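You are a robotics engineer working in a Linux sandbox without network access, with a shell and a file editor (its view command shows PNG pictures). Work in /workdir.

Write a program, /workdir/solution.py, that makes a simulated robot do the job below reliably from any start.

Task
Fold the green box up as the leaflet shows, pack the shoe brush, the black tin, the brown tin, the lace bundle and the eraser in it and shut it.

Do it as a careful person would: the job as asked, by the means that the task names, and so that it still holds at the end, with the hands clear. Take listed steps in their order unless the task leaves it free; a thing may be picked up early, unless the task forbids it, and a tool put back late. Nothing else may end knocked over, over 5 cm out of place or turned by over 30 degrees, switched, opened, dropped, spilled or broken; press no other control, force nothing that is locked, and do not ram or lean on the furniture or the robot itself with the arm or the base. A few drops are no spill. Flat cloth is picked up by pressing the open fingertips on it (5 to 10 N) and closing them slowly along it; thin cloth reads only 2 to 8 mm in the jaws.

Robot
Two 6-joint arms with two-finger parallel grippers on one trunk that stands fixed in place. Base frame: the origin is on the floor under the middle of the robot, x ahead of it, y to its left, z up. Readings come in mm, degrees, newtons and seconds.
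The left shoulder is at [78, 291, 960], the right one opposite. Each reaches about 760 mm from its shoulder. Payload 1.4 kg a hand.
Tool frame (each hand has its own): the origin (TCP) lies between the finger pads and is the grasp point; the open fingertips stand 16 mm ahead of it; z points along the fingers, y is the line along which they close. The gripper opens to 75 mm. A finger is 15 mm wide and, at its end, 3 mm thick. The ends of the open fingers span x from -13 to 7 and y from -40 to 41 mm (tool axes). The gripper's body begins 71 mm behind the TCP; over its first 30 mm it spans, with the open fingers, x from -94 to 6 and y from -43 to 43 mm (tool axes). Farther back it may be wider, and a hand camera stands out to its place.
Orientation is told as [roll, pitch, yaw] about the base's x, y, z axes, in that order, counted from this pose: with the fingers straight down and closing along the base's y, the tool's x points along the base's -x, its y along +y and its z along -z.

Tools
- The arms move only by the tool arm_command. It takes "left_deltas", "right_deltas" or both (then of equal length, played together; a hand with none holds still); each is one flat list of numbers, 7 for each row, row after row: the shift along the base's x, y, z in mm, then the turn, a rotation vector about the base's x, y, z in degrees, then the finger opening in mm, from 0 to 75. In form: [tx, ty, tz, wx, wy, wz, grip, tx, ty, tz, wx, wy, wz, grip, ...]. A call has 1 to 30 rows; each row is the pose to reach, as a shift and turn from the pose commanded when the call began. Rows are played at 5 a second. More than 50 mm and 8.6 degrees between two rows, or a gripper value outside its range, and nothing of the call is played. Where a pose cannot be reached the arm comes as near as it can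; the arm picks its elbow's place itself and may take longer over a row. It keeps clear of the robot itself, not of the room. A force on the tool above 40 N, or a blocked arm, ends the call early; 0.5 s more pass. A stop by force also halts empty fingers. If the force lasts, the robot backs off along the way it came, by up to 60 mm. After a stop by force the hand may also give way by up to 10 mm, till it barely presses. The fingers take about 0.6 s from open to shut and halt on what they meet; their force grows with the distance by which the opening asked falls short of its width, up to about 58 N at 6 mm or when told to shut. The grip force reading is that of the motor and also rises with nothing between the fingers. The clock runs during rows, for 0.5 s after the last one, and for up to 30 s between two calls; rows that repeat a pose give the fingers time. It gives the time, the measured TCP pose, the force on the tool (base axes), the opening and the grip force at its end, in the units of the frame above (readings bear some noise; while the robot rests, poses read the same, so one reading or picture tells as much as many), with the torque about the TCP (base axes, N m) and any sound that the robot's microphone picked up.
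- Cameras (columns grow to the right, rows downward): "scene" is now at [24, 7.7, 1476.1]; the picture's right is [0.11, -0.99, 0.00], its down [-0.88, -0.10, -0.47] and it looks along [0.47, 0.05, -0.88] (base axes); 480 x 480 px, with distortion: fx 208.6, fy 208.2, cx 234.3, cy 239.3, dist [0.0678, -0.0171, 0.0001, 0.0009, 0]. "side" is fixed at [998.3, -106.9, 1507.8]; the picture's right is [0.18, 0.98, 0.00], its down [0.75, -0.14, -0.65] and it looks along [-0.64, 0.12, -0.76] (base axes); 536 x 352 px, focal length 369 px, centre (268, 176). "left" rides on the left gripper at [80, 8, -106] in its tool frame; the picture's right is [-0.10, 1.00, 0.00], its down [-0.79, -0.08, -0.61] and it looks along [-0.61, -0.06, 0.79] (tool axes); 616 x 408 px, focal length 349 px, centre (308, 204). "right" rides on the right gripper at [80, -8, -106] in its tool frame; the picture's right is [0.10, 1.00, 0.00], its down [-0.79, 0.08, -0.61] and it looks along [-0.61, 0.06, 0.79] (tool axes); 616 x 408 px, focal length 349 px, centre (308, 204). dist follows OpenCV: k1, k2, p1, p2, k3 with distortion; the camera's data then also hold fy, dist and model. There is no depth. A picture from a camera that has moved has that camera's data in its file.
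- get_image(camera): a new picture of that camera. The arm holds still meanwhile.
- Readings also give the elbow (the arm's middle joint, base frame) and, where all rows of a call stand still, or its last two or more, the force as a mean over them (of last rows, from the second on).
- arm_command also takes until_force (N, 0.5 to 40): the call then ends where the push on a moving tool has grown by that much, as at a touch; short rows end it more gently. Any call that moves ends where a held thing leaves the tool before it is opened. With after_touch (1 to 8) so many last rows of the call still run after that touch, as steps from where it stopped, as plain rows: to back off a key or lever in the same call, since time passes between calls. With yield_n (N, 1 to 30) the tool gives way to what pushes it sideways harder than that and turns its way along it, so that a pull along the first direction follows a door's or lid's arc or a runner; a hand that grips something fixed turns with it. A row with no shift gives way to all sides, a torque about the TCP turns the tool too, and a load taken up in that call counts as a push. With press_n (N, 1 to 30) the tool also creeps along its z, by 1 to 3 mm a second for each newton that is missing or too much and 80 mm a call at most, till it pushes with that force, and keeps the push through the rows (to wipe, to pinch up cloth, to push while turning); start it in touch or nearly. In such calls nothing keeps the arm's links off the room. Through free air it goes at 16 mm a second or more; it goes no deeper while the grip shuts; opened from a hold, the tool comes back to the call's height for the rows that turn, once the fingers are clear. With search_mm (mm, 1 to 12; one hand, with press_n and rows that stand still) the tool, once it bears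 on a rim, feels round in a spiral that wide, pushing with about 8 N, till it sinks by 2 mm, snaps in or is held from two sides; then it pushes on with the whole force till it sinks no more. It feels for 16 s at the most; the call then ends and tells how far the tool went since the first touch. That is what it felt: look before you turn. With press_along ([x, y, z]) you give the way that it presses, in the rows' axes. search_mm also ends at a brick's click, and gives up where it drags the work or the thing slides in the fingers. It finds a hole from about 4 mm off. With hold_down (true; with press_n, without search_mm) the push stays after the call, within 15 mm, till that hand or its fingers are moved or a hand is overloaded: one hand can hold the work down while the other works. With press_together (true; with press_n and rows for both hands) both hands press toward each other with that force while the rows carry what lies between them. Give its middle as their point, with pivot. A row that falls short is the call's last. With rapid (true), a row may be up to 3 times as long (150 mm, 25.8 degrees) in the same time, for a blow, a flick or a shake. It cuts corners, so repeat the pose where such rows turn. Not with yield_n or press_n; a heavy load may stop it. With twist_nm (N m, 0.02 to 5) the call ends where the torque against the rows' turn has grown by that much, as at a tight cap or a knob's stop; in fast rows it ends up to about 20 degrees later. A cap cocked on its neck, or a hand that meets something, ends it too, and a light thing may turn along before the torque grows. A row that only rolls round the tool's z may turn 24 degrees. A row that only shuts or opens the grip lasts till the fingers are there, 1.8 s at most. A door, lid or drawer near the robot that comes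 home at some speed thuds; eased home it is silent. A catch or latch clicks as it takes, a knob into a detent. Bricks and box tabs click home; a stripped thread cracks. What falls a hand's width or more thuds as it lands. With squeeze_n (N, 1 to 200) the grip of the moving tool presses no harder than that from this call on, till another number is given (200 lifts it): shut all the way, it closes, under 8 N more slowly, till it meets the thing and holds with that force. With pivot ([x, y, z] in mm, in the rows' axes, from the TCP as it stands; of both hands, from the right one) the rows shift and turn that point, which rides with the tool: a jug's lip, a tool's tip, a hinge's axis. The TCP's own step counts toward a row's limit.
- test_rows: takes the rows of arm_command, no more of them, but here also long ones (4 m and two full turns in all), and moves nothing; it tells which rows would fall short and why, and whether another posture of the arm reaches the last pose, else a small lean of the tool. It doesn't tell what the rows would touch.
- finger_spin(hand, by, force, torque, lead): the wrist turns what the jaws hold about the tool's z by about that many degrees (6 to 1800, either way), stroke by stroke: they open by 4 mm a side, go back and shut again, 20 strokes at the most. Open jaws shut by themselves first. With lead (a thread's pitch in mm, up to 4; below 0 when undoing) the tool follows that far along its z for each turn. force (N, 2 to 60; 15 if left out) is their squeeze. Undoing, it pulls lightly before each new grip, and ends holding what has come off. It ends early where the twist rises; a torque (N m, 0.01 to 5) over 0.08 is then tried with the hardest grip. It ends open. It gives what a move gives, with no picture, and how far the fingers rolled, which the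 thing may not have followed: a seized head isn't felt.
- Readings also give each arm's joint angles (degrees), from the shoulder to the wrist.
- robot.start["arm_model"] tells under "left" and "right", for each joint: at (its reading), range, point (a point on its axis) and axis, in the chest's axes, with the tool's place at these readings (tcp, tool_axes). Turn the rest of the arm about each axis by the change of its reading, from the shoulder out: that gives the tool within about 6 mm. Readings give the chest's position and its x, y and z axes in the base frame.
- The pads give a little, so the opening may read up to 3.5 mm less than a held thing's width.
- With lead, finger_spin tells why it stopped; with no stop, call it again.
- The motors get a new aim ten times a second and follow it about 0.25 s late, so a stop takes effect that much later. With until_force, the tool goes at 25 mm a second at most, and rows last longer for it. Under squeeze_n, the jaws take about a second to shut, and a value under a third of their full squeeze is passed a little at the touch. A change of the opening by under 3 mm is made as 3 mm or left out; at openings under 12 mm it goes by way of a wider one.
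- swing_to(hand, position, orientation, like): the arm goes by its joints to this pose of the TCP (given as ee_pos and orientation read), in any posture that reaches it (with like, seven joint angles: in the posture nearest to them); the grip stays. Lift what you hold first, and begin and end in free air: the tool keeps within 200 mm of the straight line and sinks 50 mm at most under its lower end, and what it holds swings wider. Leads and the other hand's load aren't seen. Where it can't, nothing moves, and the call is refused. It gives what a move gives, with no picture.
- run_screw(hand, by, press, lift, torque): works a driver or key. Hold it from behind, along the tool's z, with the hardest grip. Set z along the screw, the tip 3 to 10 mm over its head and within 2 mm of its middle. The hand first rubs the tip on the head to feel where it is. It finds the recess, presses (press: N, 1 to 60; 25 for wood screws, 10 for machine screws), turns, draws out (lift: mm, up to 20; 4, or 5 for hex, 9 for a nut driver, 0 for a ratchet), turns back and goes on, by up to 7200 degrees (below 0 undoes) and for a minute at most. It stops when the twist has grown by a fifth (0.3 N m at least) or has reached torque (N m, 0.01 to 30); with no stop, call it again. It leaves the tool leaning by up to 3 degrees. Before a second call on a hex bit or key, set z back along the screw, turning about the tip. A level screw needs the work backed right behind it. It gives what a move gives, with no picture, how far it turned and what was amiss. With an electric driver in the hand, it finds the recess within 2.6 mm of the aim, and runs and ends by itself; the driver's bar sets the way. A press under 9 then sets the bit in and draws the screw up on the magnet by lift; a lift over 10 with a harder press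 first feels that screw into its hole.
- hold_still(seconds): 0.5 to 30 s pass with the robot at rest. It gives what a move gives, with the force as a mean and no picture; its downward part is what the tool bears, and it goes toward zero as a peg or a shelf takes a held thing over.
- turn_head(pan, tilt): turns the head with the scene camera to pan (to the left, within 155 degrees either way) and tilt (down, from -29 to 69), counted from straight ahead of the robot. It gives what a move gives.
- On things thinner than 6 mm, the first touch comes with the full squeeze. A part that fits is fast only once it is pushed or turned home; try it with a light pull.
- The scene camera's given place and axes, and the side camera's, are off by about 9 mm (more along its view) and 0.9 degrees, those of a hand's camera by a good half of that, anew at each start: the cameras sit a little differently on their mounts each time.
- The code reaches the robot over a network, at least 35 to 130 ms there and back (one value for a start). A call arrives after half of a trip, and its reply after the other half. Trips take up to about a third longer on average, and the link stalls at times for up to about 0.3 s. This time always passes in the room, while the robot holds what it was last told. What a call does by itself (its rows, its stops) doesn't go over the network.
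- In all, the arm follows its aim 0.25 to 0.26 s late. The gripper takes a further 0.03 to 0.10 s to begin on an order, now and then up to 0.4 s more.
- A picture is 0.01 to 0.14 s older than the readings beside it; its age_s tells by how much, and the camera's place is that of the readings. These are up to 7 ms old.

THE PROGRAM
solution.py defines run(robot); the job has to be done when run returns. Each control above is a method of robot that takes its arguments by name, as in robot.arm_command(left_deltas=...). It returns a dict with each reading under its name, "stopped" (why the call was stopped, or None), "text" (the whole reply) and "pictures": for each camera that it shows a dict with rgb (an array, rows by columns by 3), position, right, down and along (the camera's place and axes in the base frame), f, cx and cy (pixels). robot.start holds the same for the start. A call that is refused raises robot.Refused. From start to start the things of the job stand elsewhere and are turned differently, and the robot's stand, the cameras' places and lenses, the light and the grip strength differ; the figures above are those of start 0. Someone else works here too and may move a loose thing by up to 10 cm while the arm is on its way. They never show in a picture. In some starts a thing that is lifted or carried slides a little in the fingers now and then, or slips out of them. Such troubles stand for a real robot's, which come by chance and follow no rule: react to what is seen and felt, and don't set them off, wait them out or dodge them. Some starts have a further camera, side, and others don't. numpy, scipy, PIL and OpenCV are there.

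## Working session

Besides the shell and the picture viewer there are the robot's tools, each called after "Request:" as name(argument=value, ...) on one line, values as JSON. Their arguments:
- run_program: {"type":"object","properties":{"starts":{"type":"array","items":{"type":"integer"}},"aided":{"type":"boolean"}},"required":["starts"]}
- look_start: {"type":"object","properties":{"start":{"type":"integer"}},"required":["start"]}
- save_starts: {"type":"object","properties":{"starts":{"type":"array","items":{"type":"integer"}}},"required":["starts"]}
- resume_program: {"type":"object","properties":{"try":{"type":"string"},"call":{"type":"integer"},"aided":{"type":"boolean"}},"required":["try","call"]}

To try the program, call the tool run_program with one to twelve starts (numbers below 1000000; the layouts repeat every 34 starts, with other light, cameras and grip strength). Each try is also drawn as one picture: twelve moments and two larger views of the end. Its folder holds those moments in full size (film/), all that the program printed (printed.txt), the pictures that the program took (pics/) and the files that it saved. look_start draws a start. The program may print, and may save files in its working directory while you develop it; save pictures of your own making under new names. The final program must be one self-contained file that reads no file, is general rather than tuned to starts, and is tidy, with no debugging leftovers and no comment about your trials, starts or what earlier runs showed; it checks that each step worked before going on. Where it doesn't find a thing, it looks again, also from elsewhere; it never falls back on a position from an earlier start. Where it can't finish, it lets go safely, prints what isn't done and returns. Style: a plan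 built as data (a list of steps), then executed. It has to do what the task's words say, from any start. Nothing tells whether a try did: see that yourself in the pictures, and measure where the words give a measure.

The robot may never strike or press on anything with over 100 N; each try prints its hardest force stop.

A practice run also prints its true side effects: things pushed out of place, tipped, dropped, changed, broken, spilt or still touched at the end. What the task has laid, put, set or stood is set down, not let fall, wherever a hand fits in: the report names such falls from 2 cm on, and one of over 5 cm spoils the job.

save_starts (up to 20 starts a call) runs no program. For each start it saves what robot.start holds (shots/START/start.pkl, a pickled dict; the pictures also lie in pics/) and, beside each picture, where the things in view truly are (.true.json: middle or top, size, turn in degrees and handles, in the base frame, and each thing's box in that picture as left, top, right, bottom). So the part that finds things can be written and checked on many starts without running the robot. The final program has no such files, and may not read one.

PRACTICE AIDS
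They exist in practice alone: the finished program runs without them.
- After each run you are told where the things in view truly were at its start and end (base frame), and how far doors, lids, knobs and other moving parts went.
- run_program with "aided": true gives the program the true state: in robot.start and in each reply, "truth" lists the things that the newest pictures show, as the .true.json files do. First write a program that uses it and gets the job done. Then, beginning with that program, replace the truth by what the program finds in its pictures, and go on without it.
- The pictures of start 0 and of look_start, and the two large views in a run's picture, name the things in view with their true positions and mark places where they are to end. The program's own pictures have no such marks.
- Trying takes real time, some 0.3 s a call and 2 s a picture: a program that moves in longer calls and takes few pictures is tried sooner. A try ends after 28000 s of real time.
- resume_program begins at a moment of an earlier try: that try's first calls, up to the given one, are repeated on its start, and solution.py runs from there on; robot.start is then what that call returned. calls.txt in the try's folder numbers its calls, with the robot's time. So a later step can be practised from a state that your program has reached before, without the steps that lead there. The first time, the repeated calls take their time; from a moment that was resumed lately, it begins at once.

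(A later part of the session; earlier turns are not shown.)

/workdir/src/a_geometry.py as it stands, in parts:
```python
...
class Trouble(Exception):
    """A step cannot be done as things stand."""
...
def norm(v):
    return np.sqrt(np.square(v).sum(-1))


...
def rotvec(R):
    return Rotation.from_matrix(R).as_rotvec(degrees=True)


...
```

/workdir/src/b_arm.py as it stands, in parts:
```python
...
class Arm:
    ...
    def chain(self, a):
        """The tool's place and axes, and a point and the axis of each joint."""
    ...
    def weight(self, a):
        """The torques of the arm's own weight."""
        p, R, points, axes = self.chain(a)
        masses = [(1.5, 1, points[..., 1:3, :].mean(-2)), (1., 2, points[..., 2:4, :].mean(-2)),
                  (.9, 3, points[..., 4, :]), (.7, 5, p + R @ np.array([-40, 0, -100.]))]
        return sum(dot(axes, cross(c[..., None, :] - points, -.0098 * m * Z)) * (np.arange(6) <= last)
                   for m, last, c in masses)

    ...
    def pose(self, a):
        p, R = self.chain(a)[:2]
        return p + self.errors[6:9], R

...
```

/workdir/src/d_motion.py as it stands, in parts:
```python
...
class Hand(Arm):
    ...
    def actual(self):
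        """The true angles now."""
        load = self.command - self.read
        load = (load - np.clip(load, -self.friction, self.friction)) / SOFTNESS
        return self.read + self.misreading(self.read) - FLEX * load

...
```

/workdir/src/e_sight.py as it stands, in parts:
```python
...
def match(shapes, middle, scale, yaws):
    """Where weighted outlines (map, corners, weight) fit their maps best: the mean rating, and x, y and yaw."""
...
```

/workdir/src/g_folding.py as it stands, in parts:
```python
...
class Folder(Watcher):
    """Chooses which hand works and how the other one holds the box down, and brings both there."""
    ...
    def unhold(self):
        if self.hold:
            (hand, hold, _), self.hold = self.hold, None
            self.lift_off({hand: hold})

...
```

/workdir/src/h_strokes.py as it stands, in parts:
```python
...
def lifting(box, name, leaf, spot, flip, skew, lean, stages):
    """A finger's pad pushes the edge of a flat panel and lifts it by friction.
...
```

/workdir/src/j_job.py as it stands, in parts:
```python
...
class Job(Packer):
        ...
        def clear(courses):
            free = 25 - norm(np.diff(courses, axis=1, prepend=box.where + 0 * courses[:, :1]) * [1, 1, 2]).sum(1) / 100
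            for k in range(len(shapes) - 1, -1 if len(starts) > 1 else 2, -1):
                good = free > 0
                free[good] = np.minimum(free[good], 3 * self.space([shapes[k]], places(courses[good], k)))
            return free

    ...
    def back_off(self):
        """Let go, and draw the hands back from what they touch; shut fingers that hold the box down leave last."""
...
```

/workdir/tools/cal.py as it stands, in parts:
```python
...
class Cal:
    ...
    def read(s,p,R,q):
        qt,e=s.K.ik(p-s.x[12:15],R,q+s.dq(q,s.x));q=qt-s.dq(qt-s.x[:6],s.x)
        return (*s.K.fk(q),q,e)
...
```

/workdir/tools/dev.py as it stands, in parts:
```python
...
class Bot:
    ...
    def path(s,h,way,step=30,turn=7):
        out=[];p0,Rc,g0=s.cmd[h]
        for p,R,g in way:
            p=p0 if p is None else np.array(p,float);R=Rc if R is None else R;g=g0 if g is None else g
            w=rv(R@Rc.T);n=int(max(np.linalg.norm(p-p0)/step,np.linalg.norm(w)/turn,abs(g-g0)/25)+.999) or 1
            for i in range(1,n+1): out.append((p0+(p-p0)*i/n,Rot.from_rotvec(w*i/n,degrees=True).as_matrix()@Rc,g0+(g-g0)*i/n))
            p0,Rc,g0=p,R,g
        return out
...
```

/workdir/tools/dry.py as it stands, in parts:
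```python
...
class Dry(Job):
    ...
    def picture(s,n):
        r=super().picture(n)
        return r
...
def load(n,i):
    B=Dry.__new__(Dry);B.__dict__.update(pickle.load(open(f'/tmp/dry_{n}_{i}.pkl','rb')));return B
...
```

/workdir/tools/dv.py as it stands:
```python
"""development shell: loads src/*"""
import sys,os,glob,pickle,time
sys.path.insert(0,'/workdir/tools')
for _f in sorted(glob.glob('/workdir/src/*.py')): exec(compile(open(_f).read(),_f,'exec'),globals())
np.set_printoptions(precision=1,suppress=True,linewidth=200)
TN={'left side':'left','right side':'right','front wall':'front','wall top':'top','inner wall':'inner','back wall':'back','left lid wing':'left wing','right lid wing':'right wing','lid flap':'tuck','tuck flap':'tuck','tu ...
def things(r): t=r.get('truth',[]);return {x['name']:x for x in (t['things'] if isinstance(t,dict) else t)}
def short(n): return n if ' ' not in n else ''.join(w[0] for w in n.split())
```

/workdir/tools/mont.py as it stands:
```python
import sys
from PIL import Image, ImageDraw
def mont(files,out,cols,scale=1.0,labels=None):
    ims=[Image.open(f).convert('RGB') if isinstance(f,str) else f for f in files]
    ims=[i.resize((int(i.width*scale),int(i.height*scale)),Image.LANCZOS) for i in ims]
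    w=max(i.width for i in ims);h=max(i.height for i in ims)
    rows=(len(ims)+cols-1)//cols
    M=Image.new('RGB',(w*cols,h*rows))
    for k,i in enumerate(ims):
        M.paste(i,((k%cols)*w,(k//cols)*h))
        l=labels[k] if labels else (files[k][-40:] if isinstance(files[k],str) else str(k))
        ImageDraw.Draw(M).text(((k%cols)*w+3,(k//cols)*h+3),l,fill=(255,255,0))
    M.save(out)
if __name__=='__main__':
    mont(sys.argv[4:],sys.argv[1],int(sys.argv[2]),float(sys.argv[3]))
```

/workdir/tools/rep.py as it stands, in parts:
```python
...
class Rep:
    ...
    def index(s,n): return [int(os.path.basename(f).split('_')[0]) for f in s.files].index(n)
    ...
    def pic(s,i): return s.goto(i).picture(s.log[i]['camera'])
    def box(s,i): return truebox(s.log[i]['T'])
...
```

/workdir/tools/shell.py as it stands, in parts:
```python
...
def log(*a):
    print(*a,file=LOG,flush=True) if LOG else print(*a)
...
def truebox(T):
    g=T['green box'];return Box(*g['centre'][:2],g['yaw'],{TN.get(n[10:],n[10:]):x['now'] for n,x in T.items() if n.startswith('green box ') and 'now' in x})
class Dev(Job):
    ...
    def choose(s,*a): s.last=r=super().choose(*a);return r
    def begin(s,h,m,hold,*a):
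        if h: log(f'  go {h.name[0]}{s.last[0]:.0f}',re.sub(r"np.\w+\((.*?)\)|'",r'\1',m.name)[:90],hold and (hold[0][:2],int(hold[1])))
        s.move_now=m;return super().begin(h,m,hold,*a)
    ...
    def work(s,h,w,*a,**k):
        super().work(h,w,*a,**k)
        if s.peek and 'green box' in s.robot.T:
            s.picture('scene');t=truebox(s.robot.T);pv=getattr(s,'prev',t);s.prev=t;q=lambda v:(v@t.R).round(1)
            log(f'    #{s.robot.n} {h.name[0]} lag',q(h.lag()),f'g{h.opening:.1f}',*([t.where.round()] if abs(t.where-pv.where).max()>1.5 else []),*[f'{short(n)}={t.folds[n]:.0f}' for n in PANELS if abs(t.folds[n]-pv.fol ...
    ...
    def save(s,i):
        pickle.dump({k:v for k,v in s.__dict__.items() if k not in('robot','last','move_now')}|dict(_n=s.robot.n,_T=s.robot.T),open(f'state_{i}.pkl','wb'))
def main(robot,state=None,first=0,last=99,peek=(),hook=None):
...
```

View /workdir/v/a.png

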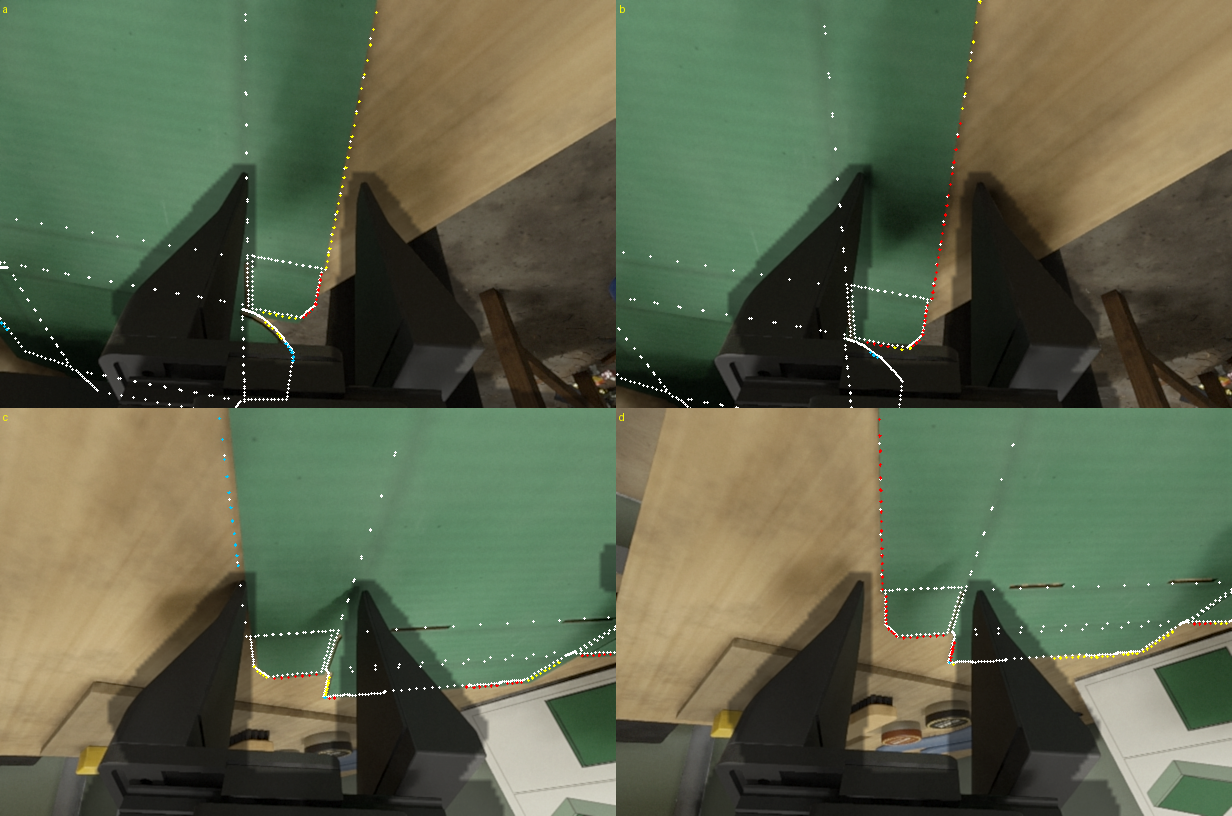

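```bash
cd /workdir; cat > /tmp/a.py <<'E'
from rep import *
R='runs/070_start3/pics/'
ims=[Image.open(R+f).convert('RGB').crop((200,130,410,270)).point(lambda v:255*(v/255)**.6) for f in('265_right.png','267_right.png','245_right.png','247_right.png','170_left.png','172_left.png')]
mont(ims,'v/a.png',2,2.6,list('abcdef'))
r=Rep('070_start3')
for n in(170,172):
    i=r.index(n);P=r.pic(i);B=r.B;h=B.left;p,R=h.pose(h.actual());print(h.actual(),[((p+R@[0,s*25,16]-B.box.origin)@B.box.R).round(1) for s in(-1,1)])
E
./py /tmp/a.py
```

```text
[  8.5 -41.8  81.5  70.1  -1.9  18.1] [array([113. ,   7.4,  11.8]), array([162.6,   7.6,   5. ])]
[  7.5 -42.4  82.4  69.6  -3.2  17.1] [array([103.2,   6.7,  12.4]), array([152.7,   7.2,   4.9])]
```

View /workdir/v/a.png

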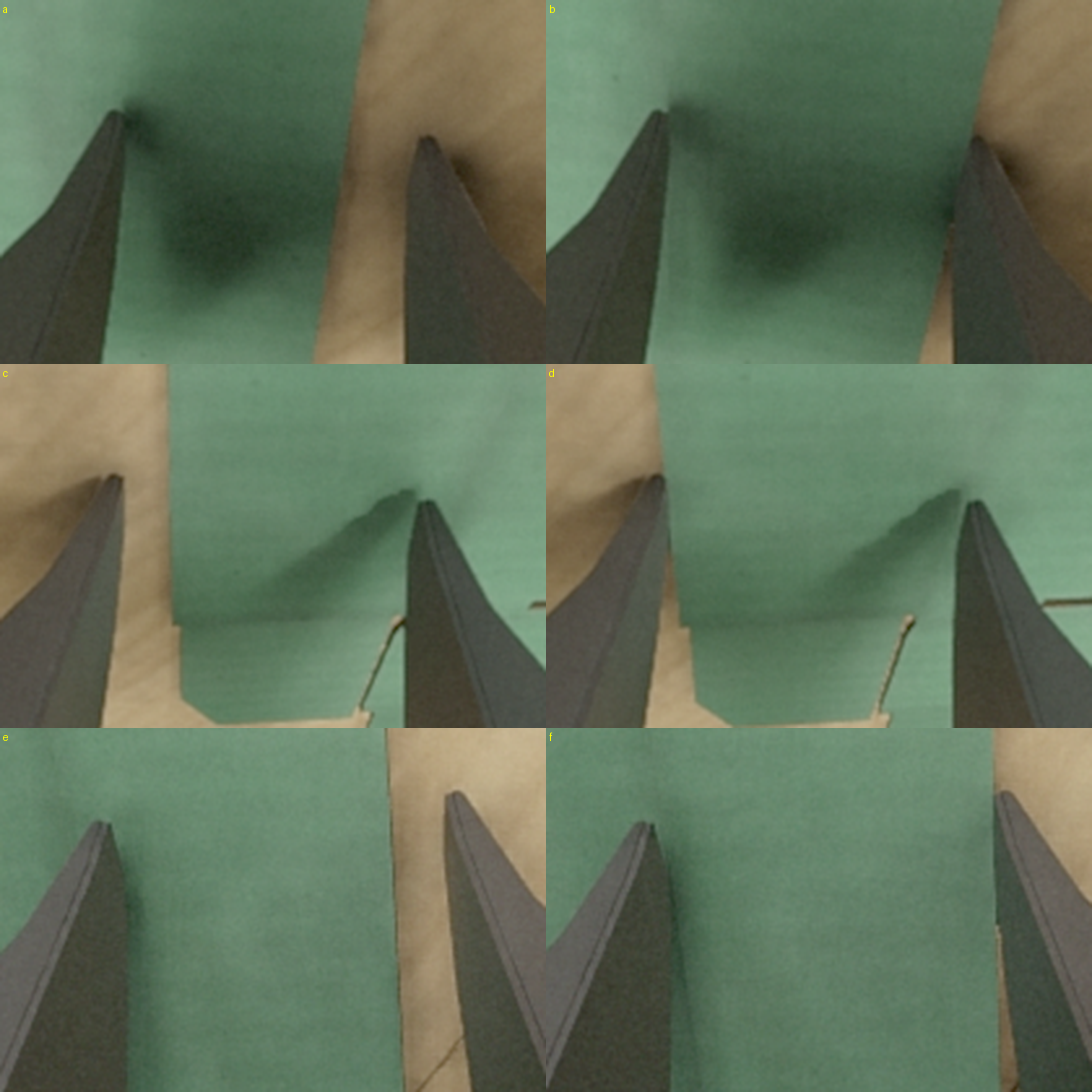

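```bash
cd /workdir; cat > solution.py <<'E'
import sys
sys.path.insert(0,'/workdir/tools')
from shell import *
def trial(B,name,v,flip,st,u,press,hand,sq):
    s=PANELS[name][1][0]
    m=lifting(B.box,name,name,(s*154.4,v),flip,*st,((12,sq),(45,7.5),(153,5)))
    sc,h,m,hold=B.choose([m],B.box.where,[(-s*u,w,CARD) for w in(-60,-20,20,60)],press,[hand])
    if sc<3: return log('no',v,flip,st)
    B.tried.clear()
    try:
        h,m=Folder.begin(B,h,m,hold,press);tip=np.array([6.5*np.sign(st[1] or st[0]),np.sign(dot(m.ways[0][1][:,1],s*B.box.R[:,0]))*25,16])
        def est(): p=(h.at(tip)-B.box.origin)@B.box.R;return f'{s*p[0]-154.4:.1f},{p[2]:.1f}'
        W=m.parts['meet 0'];out=s*B.box.R[:,0];o=''
        for d in(-18,0):
            B.work(h,[(W[0][0]+12*Z,)+W[0][1:]],8,d*out);B.work(h,W[:4],8,d*out);o+=f' down{d} {est()}'
            if d: B.work(h,[(W[0][0]+12*Z,)+W[0][1:]],8,d*out)
        B.work(h,W[4:],8);o+=f' met {est()}';shift=-h.lag()*Z;p,R,g,w=W[4];p2,_,_,w2=m.parts['lift 0'][-1]
        try:
            for t in(0,.2,.4,.6,.8,1):
                B.work(h,[(p+(p2-p)*t,R,g,w+(w2-w)*t)],5,shift);B.picture(h.name);o+=f' |{est()} f{truebox(B.robot.T).folds[name]:.1f} d{abs(h.command-h.read).max():.1f}'
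                if norm(h.lag())>24: raise Trouble('slip')
        finally: log(h.name[0],v,flip,st,sq,o)
        B.work(h,m.parts['ease 0'],9,shift);B.unhold()
        p,R=h.pose(h.target);B.work(h,[(p+35*Z,R,50,np.zeros(6))],14)
    except Trouble as e:
        log('  ',str(e)[:70]);B.back_off()
def hook(B):
    B.save(0)
    for a in((0,1,(0,0),0,18,B.right,10),(-35,-1,(0,20),40,18,B.right,10),(0,1,(0,-18),0,15,B.right,8),(-70,1,(0,-18),0,15,B.right,8),(0,-1,(24,0),40,15,B.right,8)): trial(B,'left',*a)
def run(robot): main(robot,last=-1,hook=hook)
E
./py -c "import solution"
```

```text
(no output)
```

Request:
run_program(starts=[3], aided=true)

```text
start 3: the program ran to its end; ended at 261 s after 160 calls; force stops 0; side effects: none; picture: runs/071_start3/film.png
truly, at the start (base frame, mm): green box middle [342.0, 208.0, 741.0], turned 81.0 degrees; shoe brush middle [614.0, -18.0, 760.0], turned -44.0 degrees; green box inside top [340.0, 208.0, 743.0], turned 81.0 degrees; black tin middle [647.0, 82.0, 759.0], turned -44.0 degrees; brown tin middle [712.0, 19.0, 759.0], turned -44.0 degrees; lace bundle middle [515.0, -62.0, 758.0], turned -44.0 degrees; eraser middle [586.0, -130.0, 759.0], turned -44.0 degrees; green box back wall middle [225.0, 226.0, 741.0], turned to -0.0 degrees (shut 90.0, open 0.0); green box left side middle [322.0, 81.0, 741.0], turned to 0.0 degrees (shut 90.0, open 0.0); green box left back ear middle [206.0, 99.0, 741.0], turned to 0.0 degrees (shut 90.0, open 0.0); yellow left-foot shoe last middle [501.0, -627.0, 1074.0], turned 141.0 degrees; green box front wall middle [459.0, 189.0, 741.0], turned to -0.0 degrees (shut 90.0, open 0.0); green box right side middle [362.0, 334.0, 741.0], turned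 to 0.0 degrees (shut 90.0, open 0.0); green box left front ear middle [438.0, 63.0, 741.0], turned to -0.0 degrees (shut 90.0, open 0.0); green box right back ear middle [246.0, 352.0, 741.0], turned to 0.0 degrees (shut 90.0, open 0.0); green box lid middle [114.0, 243.0, 741.0], turned to -0.0 degrees (shut 90.0, open 0.0)
truly, at the end (base frame, mm): green box middle [342.0, 208.0, 741.0], turned 81.0 degrees; shoe brush middle [614.0, -18.0, 760.0], turned -44.0 degrees; green box inside top [340.0, 209.0, 743.0], turned 81.0 degrees; black tin middle [647.0, 82.0, 759.0], turned -44.0 degrees; brown tin middle [712.0, 19.0, 759.0], turned -44.0 degrees; lace bundle middle [515.0, -62.0, 758.0], turned -44.0 degrees; eraser middle [586.0, -130.0, 759.0], turned -44.0 degrees; green box left side middle [322.0, 82.0, 742.0], turned to 0.1 degrees (shut 90.0, open 0.0); green box right side middle [362.0, 335.0, 742.0], turned to 0.0 degrees (shut 90.0, open 0.0); green box front wall middle [459.0, 190.0, 742.0], turned to 0.0 degrees (shut 90.0, open 0.0); green box left front ear middle [438.0, 63.0, 742.0], turned to 0.1 degrees (shut 90.0, open 0.0); green box right front ear middle [478.0, 316.0, 742.0], turned to 0.0 degrees (shut 90.0, open 0.0); green box wall top middle [488.0, 185.0, 742.0], turned to -0.0 degrees (shut 90.0, open 0.0); green box left back ear middle [206.0, 100.0, 742.0], turned to 0.2 degrees (shut 90.0, open 0.0); green box back wall middle [225.0, 227.0, 741.0], turned to 0.0 degrees (shut 90.0, open 0.0); green box inner wall middle [517.0, 180.0, 742.0], turned to -0.0 degrees (shut 90.0, open 0.0)
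truly, parts that move: green box back wall turns from 90 (shut) to 0 (open) degrees: -0 at the start, -0 to -0 on the way, 0 at the end; green box left side turns from 90 (shut) to 0 (open) degrees: 0 at the start, -0.1 to 10.5 on the way, 0.1 at the end; green box left back ear turns from 90 (shut) to 0 (open) degrees: 0 at the start, 0 to 0.2 on the way, 0.2 at the end; green box front wall turns from 90 (shut) to 0 (open) degrees: -0 at the start, -0 to -0 on the way, 0 at the end; green box right side turns from 90 (shut) to 0 (open) degrees: 0 at the start, 0 to 0 on the way, 0 at the end; green box left front ear turns from 90 (shut) to 0 (open) degrees: -0 at the start, -0 to 0.1 on the way, 0.1 at the end; green box right back ear turns from 90 (shut) to 0 (open) degrees: 0 at the start, 0 to 0 on the way, 0 at the end; green box lid turns from 90 (shut) to 0 (open) degrees: -0 at the start, -0 to -0 on the way, -0 at the end
finished t=261 real=362
```

```bash
cd /workdir; grep -v "spot\|miss\|see" runs/071_start3/log.txt | cut -c1-270
```

```text
  #55 ready [342. 208.  81.] e [-8.3  1.6  0.9] 
   ! 72 ['stopped in row 2 (right hand): the arm was blocked (hand on something outside); the commanded pose is now the ']
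r 0 1 (0, 0) 10  down-18 -8.7,8.7 down0 9.8,5.9 met -1.5,6.1 |-1.7,7.1 f0.7 d11.4
   a move was cut short: stopped in row 2 (right hand): the arm was block
   ! 95 ['stopped in row 2 (right hand): the arm was blocked; the commanded pose is now the measured one']
r -35 -1 (0, 20) 10  down-18 -7.4,7.3 down0 10.3,4.5 met -0.1,4.7 |-0.2,6.2 f1.5 d11.4
   a move was cut short: stopped in row 2 (right hand): the arm was block
   ! 127 ['stopped in row 2 (right hand): the arm was blocked (hand on something outside); the commanded pose is now the ']
r 0 1 (0, -18) 8  down-18 -8.1,9.1 down0 12.6,6.8 met -0.3,6.8 |-0.5,7.5 f0.0 d8.8 |-0.4,7.3 f0.0 d9.1 |-0.1,8.1 f0.8 d9.4 |-0.3,11.2 f4.0 d9.6 |-0.4,13.9 f7.3 d10.3
   a move was cut short: stopped in row 2 (right hand): the arm was block
no -70 1 (0, -18)
r 0 -1 (24, 0) 8  down-18 -9.6,7.6 down0 10.0,5.2 met 0.2,5.3 |-0.1,5.9 f-0.0 d8.6 |0.0,5.5 f0.0 d8.3 |0.1,5.5 f0.1 d8.1 |0.1,7.4 f2.2 d8.2 |-0.1,11.1 f6.1 d8.5 |-0.5,15.1 f10.5 d8.7
```

```bash
cd /workdir; cat > /tmp/a.py <<'E'
from rep import *
rows=[]
for d in glob.glob('runs/07[01]*/'):
    L=pickle.load(open(d+'rec.pkl','rb'))['log'];stops=[int(l.split()[1]) for l in open(d+'log.txt') if l.startswith('   !') and 'blocked' in l]
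    for e in L:
        for h in e['hands']:
            (p,R),(q,Q)=h.chain(h.command)[:2],h.chain(h.read)[:2];o=norm(rotvec(R@Q.T))
            if o>10.5 and e['camera']==h.name or o>13 or abs(h.command-h.read).max()>13.5 and e['camera']==h.name: rows.append((round(o,1),d[5:-1],e['call'],h.name[0],round(abs(h.command-h.read).max(),1),round(norm(p-q)),'B' if e['call']+1 in stops else ''))
for r in sorted(rows)[::-1][:48]: print(*r,end=' | ')
E
./py /tmp/a.py
```

```text
21.6 070_start2 135 r 10.4 129  | 21.4 070_start12 120 r 10.9 119  | 21.3 070_start1 195 r 10.1 127  | 20.7 070_start2 100 r 10.0 125  | 20.4 070_start2 153 r 10.3 124  | 20.3 070_start3 147 r 9.2 134  | 20.3 070_start3 96 r 8.2 131  | 20.3 070_start1 162 r 10.7 120  | 20.0 070_start1 178 r 10.3 120  | 19.9 070_start2 118 r 10.0 116  | 19.1 070_start3 113 r 7.8 126  | 19.0 070_start3 129 r 8.1 126  | 18.5 070_start2 66 r 8.4 113  | 18.4 070_start12 248 r 13.2 93  | 18.4 070_start12 247 r 13.3 92  | 18.4 070_start12 180 r 12.7 93  | 18.3 070_start12 179 r 12.9 92  | 18.2 070_start12 198 r 12.6 93  | 18.1 070_start12 197 r 12.6 92  | 18.1 070_start1 108 r 8.8 113  | 17.9 070_start12 216 r 12.6 90  | 17.9 070_start12 215 r 12.7 89  | 17.9 070_start1 143 r 11.7 121  | 17.7 070_start1 269 r 12.8 87  | 17.6 070_start1 268 r 12.7 87  | 17.3 070_start1 304 r 12.6 84  | 17.2 070_start1 303 r 12.6 84  | 16.9 070_start1 304 l 8.2 92  | 16.9 070_start1 303 l 8.2 92  | 16.9 070_start1 235 r 11.7 83  | 16.8 070_start1 234 r 11.7 82  | 16.7 070_start1 125 r 6.5 115  | 16.6 070_start1 301 l 8.2 90  | 16.3 071_start3 71 r 11.4 82 B | 16.2 070_start1 200 r 11.9 90  | 16.2 070_start1 199 r 11.9 90  | 16.2 070_start1 197 r 11.8 91  | 16.1 070_start1 283 r 13.5 78 B | 15.9 071_start3 94 r 11.5 80 B | 15.8 070_start3 239 r 12.8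 75 B | 15.8 070_start12 245 r 13.6 75  | 15.7 070_start3 220 r 13.2 74 B | 15.7 070_start2 140 r 10.6 93  | 15.7 070_start2 139 r 10.6 93  | 15.7 070_start2 137 r 10.6 94  | 15.6 070_start12 213 r 13.5 73  | 15.4 070_start2 227 r 12.6 75 B | 15.4 070_start2 173 r 12.6 76 B | 
```

```bash
cd /workdir; cat > /tmp/a.py <<'E'
from rep import *
rows=[]
for d in sorted(glob.glob('runs/07[01]*/')):
    L=pickle.load(open(d+'rec.pkl','rb'))['log'];stops=[int(l.split()[1]) for l in open(d+'log.txt') if l.startswith('   !') and 'blocked' in l]
    for e in L:
        for h in e['hands']:
            dv_=h.command-h.read
            if abs(dv_[3])>10.2 and e['camera']==h.name and h.grip>10: print(d[5:-1],e['call'],h.name[0],dv_.round(1),'read',h.read.round(),'w',h.weight(h.read).round(2)[3],'B' if e['call']+1 in stops else '')
E
./py /tmp/a.py
```

```text
070_start1 214 r [  0.5  -0.1  -2.2 -12.9   0.8   1.8] read [ 44. -42.  79.  45.  19.  74.] w 0.21 B
070_start1 232 r [  0.7  -0.3  -2.1 -12.5   1.4   1.8] read [ 40. -39.  75.  49.  20.  69.] w 0.16 
070_start1 234 r [  0.7  -2.2  -3.1 -11.7   3.9   2.1] read [ 40. -41.  75.  50.  20.  69.] w 0.17 
070_start1 249 r [  0.9   0.3  -3.2 -11.2   1.5   2. ] read [ 40. -40.  76.  47.  20.  69.] w 0.18 B
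070_start1 266 r [  0.4  -0.6  -1.5 -13.8   0.9   2.1] read [ 45. -41.  78.  46.  20.  73.] w 0.19 
070_start1 268 r [  0.5  -2.7  -2.8 -12.7   3.2   2.7] read [ 45. -43.  78.  47.  20.  73.] w 0.21 
070_start1 283 r [  0.8   0.   -2.6 -13.5   1.3   2.7] read [ 46. -46.  82.  41.   2.  75.] w 0.34 B
070_start1 301 r [  0.9  -0.   -2.5 -12.    1.5   2.3] read [ 40. -39.  75.  49.  20.  68.] w 0.16 
070_start1 303 r [  0.9  -3.   -2.2 -12.6   4.    2.8] read [ 40. -40.  73.  52.  20.  68.] w 0.15 
070_start12 177 r [ -0.5   0.5  -3.6 -12.   -1.4   1.4] read [ 39. -60. 116.  24.  16.  92.] w 0.26 
070_start12 179 r [ -0.5  -2.5  -3.4 -12.9   0.6   2.1] read [ 38. -62. 115.  28.  17.  91.] w 0.25 
070_start12 195 r [ -0.4   0.   -2.7 -13.   -1.1   1.6] read [ 39. -60. 115.  25.  16.  91.] w 0.25 
070_start12 197 r [ -0.3  -2.4  -3.5 -12.6   1.1   2.2] read [ 39. -62. 115.  28.  16.  91.] w 0.26 
070_start12 213 r [  0.2  -0.3  -2.3 -13.5  -0.4   2.2] read [ 32. -58. 113.  29.  18.  84.] w 0.17 
070_start12 215 r [  0.   -2.4  -3.3 -12.7   2.    2.5] read [ 32. -61. 113.  31.  17.  84.] w 0.18 
070_start12 245 r [ -0.2   0.1  -2.6 -13.6  -1.4   1.8] read [ 39. -59. 114.  27.  16.  90.] w 0.22 
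070_start12 247 r [ -0.4  -2.2  -3.4 -13.3   1.    2.2] read [ 39. -61. 113.  29.  16.  90.] w 0.24 
070_start2 173 r [  0.7   0.1  -2.7 -12.6   2.    2.7] read [ 48. -53.  96.  37.   2.  84.] w 0.28 B
070_start2 192 r [  0.6   0.2  -2.9 -12.2   2.2  -1.7] read [ 66. -51.  98.  32. -18. -92.] w 0.3 B
070_start2 209 r [  1.1  -0.1  -2.5 -12.5   2.7   2.1] read [ 45. -50.  89.  41.   3.  69.] w 0.26 B
070_start2 227 r [  0.9  -0.   -2.6 -12.6   2.8   2.4] read [ 45. -50.  90.  41.   3.  68.] w 0.26 B
070_start2 246 r [  0.4  -0.1  -2.8 -12.    2.4  -1.2] read [ 66. -51.  98.  32. -18. -93.] w 0.3 
070_start2 263 r [  1.1   0.5  -3.  -10.2   2.9   2.5] read [ 39. -41.  78.  52.  20.  59.] w 0.02 
070_start3 166 r [  1.3   0.7  -2.5 -11.5   5.3  -1.6] read [  62.  -44.   84.   34.  -14. -110.] w 0.44 B
070_start3 185 r [  2.    0.6  -2.2 -12.1   4.2   2.5] read [ 52. -43.  75.  39. -12.  60.] w 0.51 B
070_start3 202 r [  1.4   0.5  -2.1 -12.5   4.4  -1.7] read [  67.  -46.   87.   34.  -15. -105.] w 0.4 
070_start3 220 r [  2.    0.2  -1.3 -13.2   4.3   2.8] read [ 52. -42.  73.  41. -12.  60.] w 0.49 B
070_start3 239 r [  1.4   0.7  -2.4 -12.8   3.9  -2.2] read [  61.  -45.   80.   46.    4. -111.] w 0.28 B
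070_start3 258 r [  1.7   0.6  -2.  -11.7   4.    2.9] read [ 47. -39.  69.  51.   5.  80.] w 0.24 
071_start3 71 r [  1.6  -0.9  -2.7 -11.4   4.   -2.1] read [  60.  -46.   81.   45.    4. -112.] w 0.29 B
071_start3 94 r [  2.   -0.8  -2.2 -11.5   4.5   2.7] read [ 52. -44.  75.  39. -12.  60.] w 0.51 B
071_start3 126 r [  1.   -2.1  -2.8 -10.3   2.2  -1.4] read [  67.  -47.   87.   36.  -14. -106.] w 0.4 B
```

```bash
cd /workdir; grep " r lag" runs/071_start3/detail.txt | sed 's/| l lag.*//; s/F \[ *0\. *0\. *0\.\]//' | cut -c1-150 | head -36; sed -n '68,74p' runs/071_start3/calls.txt
```

```text
#25 r lag [ 0.9 -1.   2.7]  dev [ 0.3  0.4 -0.1 -0.1  0.1  0. ] g75.0 |
#27 r lag [ 2.2 -1.9  2.1]  dev [-0.1  0.5 -0.3  0.3  0.4 -0. ] g75.0 |
#29 r lag [ 0.7 -0.3 -1.9]  dev [ 0.1 -0.2 -0.4  0.1 -0.2  0.2] g75.0 |
#31 r lag [ 0.7  0.8 -1.3]  dev [-0.1  0.3  0.  -0.1  0.3 -0.3] g75.0 |
#33 r lag [ 0.6 -0.1  0.4]  dev [ 0.2 -0.4  0.4 -0.4 -0.1 -0.4] g75.0 |
#35 r lag [-0.1  0.9 -3.7]  dev [ 0.3 -0.2 -0.3  0.4 -0.4 -0. ] g75.0 |
#37 r lag [-1.5 -0.4 -0.4]  dev [ 0.1  0.6 -0.7  0.2 -0.3 -0. ] g75.0 |
#39 r lag [-0.3  0.5 -1.1]  dev [ 0.2 -0.4  0.5 -0.3 -0.1  0.4] g75.0 |
#41 r lag [ 1.5 -1.   3.2]  dev [-0.1  0.3  0.1 -0.1  0.3 -0.2] g75.0 |
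#43 r lag [ 0.2 -0.3 -2. ]  dev [-0.3 -0.5 -0.1  0.  -0.   0.2] g75.0 |
#46 r lag [-0.8  0.8 -0.3]  dev [ 0.3  0.5 -0.6 -0.1 -0.  -0.2] g75.0 |
#50 r lag [-0.1 -0.2 -1.3]  dev [ 0.2  0.3  0.1 -0.1  0.3  0. ] g75.0 |
#54 r lag [ 0.4 -0.3  0.5]  dev [-0.3 -0.4  0.2 -0.2 -0.1 -0.3] g75.0 |
#58 r lag [ 1.4 -1.3  1.9]  dev [ 0.1  0.5  0.  -0.1 -0.3 -0.4] g50.1 |
#64 r lag [-1.4  0.3 -0.3]  dev [ 0.1  0.4 -0.3 -0.3 -0.2 -0. ] g50.1 
#65 r lag [ 2.2 -0.6 -8.5] F [ 0.  0. -3.] dev [ 0.   2.5  0.2 -1.6  0.7 -0.3] g50.1 
#66 r lag [-0.3  1.6 -1.3]  dev [ 0.1 -0.6 -0.   0.   0.2 -0.1] g50.1 
#67 r lag [1.3 0.9 0.9]  dev [-0.2 -0.5  0.2 -0.2  0.4 -0.4] g50.1 
#68 r lag [ 2.6 -0.  -5.7] F [ 0.  0. -3.] dev [-0.   2.2  0.2 -1.4  0.8 -0.2] g50.1 
#69 r lag [-1.4 -1.2 -6.4] F [10. -0. -3.] dev [  1.5   0.8  -2.8 -11.9   4.1  -2.2] g51.0 
#70 r lag [-1.5 -0.8 -1.1] F [10. -0. -3.] dev [  1.6  -0.9  -2.7 -11.4   4.   -2.1] g51.0 
#72 r lag [0. 0. 0.]  dev [0. 0. 0. 0. 0. 0.] g50.1 
#73 r lag [-6.7  2.4 -0.9]  dev [ 0.1  0.  -0.1  1.8 -0.4  0.3] g68.0 
#74 r lag [-8.9  3.4 -3.4]  dev [-0.1 -0.4 -0.1  2.1 -0.3  0.1] g68.0 
#80 r lag [-9.9  2.  -2.1]  dev [-1.1 -2.2  5.4 -5.1  1.2 -0.4] g50.1 |
#81 r lag [-0.6  3.8  5. ]  dev [ 0.1 -0.9  0.9 -1.1 -0.2 -0.2] g50.1 |
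#87 r lag [0.1 1.3 0.4]  dev [ 0.4  0.3 -0.2 -0.1 -0.5  0.1] g50.1 
#88 r lag [ 3.2 -1.2 -6.8] F [ 0.  0. -3.] dev [ 0.1  2.1  0.7 -2.2  0.2  0.3] g50.1 
#89 r lag [-0.1  2.2 -1.8]  dev [ 0.2 -0.7  0.3 -0.4  0.  -0.1] g50.1 
#90 r lag [1.1 0.2 1.4]  dev [-0.1 -0.6  0.4 -0.4  0.2 -0.3] g50.1 
#91 r lag [ 3.  -1.5 -4.2] F [ 0.  0. -3.] dev [ 0.1  1.8  0.6 -1.9  0.1  0.1] g50.1 
#92 r lag [ 0.1 -1.7 -4.9] F [10. -0. -3.] dev [  2.2   0.8  -2.6 -11.6   3.9   2.7] g51.0 
#93 r lag [-0.4 -1.5 -1.7] F [10. -0. -3.] dev [  2.   -0.8  -2.2 -11.5   4.5   2.7] g51.0 
#95 r lag [0. 0. 0.]  dev [0. 0. 0. 0. 0. 0.] g50.1 
#96 r lag [-6.3  2.1 -1.6]  dev [ 0.1  0.1 -0.1  1.6 -0.6 -0. ] g68.0 
#97 r lag [-11.5   2.2  -4.8]  dev [ 0.1 -0.6  0.4  1.7 -1.2 -0.5] g68.0 
68 134.6 s arm_command
69 136.2 s arm_command
70 137.4 s arm_command
71 137.4 s get_image
72 138.9 s arm_command
73 140.5 s arm_command
74 142.2 s arm_command
```

```bash
cd /workdir; for s in 12 1 2 3; do echo $s; ./py - <<E
import re
T={int(l.split()[0]):float(l.split()[1]) for l in open('runs/070_start$s/calls.txt') if l[0].isdigit()}
B={int(l.split()[1]):l.split("row")[1][:2] for l in open('runs/070_start$s/log.txt') if l.startswith('   !')}
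prev=None
for l in open('runs/070_start$s/detail.txt'):
    n=int(l.split()[0][1:])
    if re.match(r'#\d+ r lag .* F \[ *10\.[3-9]',l.split('|')[0]) or n in B: print(n,round(T[n]-T[n-1],1),'met',round(T[n-2]-T[n-3],1),B.get(n,''),end=' | ')
print()
E
done; grep -rh "blocked" runs/0[0-6]*/printed.txt | cut -c1-130 | sed 's/.*stopped/stopped/' | sort | uniq -c | sort -rn | head -12
```

```text
12
178 1.9 met 1.7  | 196 1.9 met 1.6  | 214 1.6 met 1.6  | 228 1.3 met 2.2  4 | 246 1.7 met 1.7  | 
1
215 2.4 met 1.7  6 | 233 1.8 met 1.7  | 250 2.4 met 1.7  6 | 267 1.9 met 1.7  | 284 2.3 met 1.7  6 | 302 1.9 met 1.7  | 
2
174 2.4 met 1.8  6 | 193 2.5 met 1.7  7 | 210 2.4 met 1.7  6 | 228 2.4 met 1.7  6 | 247 1.9 met 1.7  | 264 1.9 met 1.7  | 
3
167 2.3 met 1.6  6 | 186 2.3 met 1.6  6 | 203 1.8 met 1.6  | 221 2.3 met 1.6  6 | 240 2.3 met 1.6  6 | 259 1.9 met 1.7  | 
      1 stopped in row 9 (right hand): the arm was blocked (hand on something outside); the commanded pose is n
      1 stopped in row 3 (right hand): the arm was blocked (hand on something outside); the commanded pose is n
      1 stopped in row 3 (right hand): the arm was blocked (hand on something outside); the commanded po
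      1 stopped in row 21 (right hand): the arm was blocked (hand on something outside); the commanded p
      1 stopped in row 2 (right hand): the arm was blocked (hand on something outside); the commanded pose is n
      1 stopped in row 2 (right hand): the arm was blocked (hand on something outside); the commanded po
      1 stopped in row 18 (right hand): the arm was blocked; the commanded pose is now the measured one
      1 stopped in row 16 (right hand): the arm was blocked; the commanded pose is now the measured one
      1 stopped in row 15 (right hand): the arm was blocked; the commanded pose is now the measured one
      1 stopped in row 13 (right hand): the arm was blocked; the commanded pose is now the measured one']
      1 stopped in row 13 (right hand): the arm was blocked; the commanded pose is now the measured one
      1 stopped in row 12 (right hand): the arm was blocked; the commanded pose is now the measured one
```

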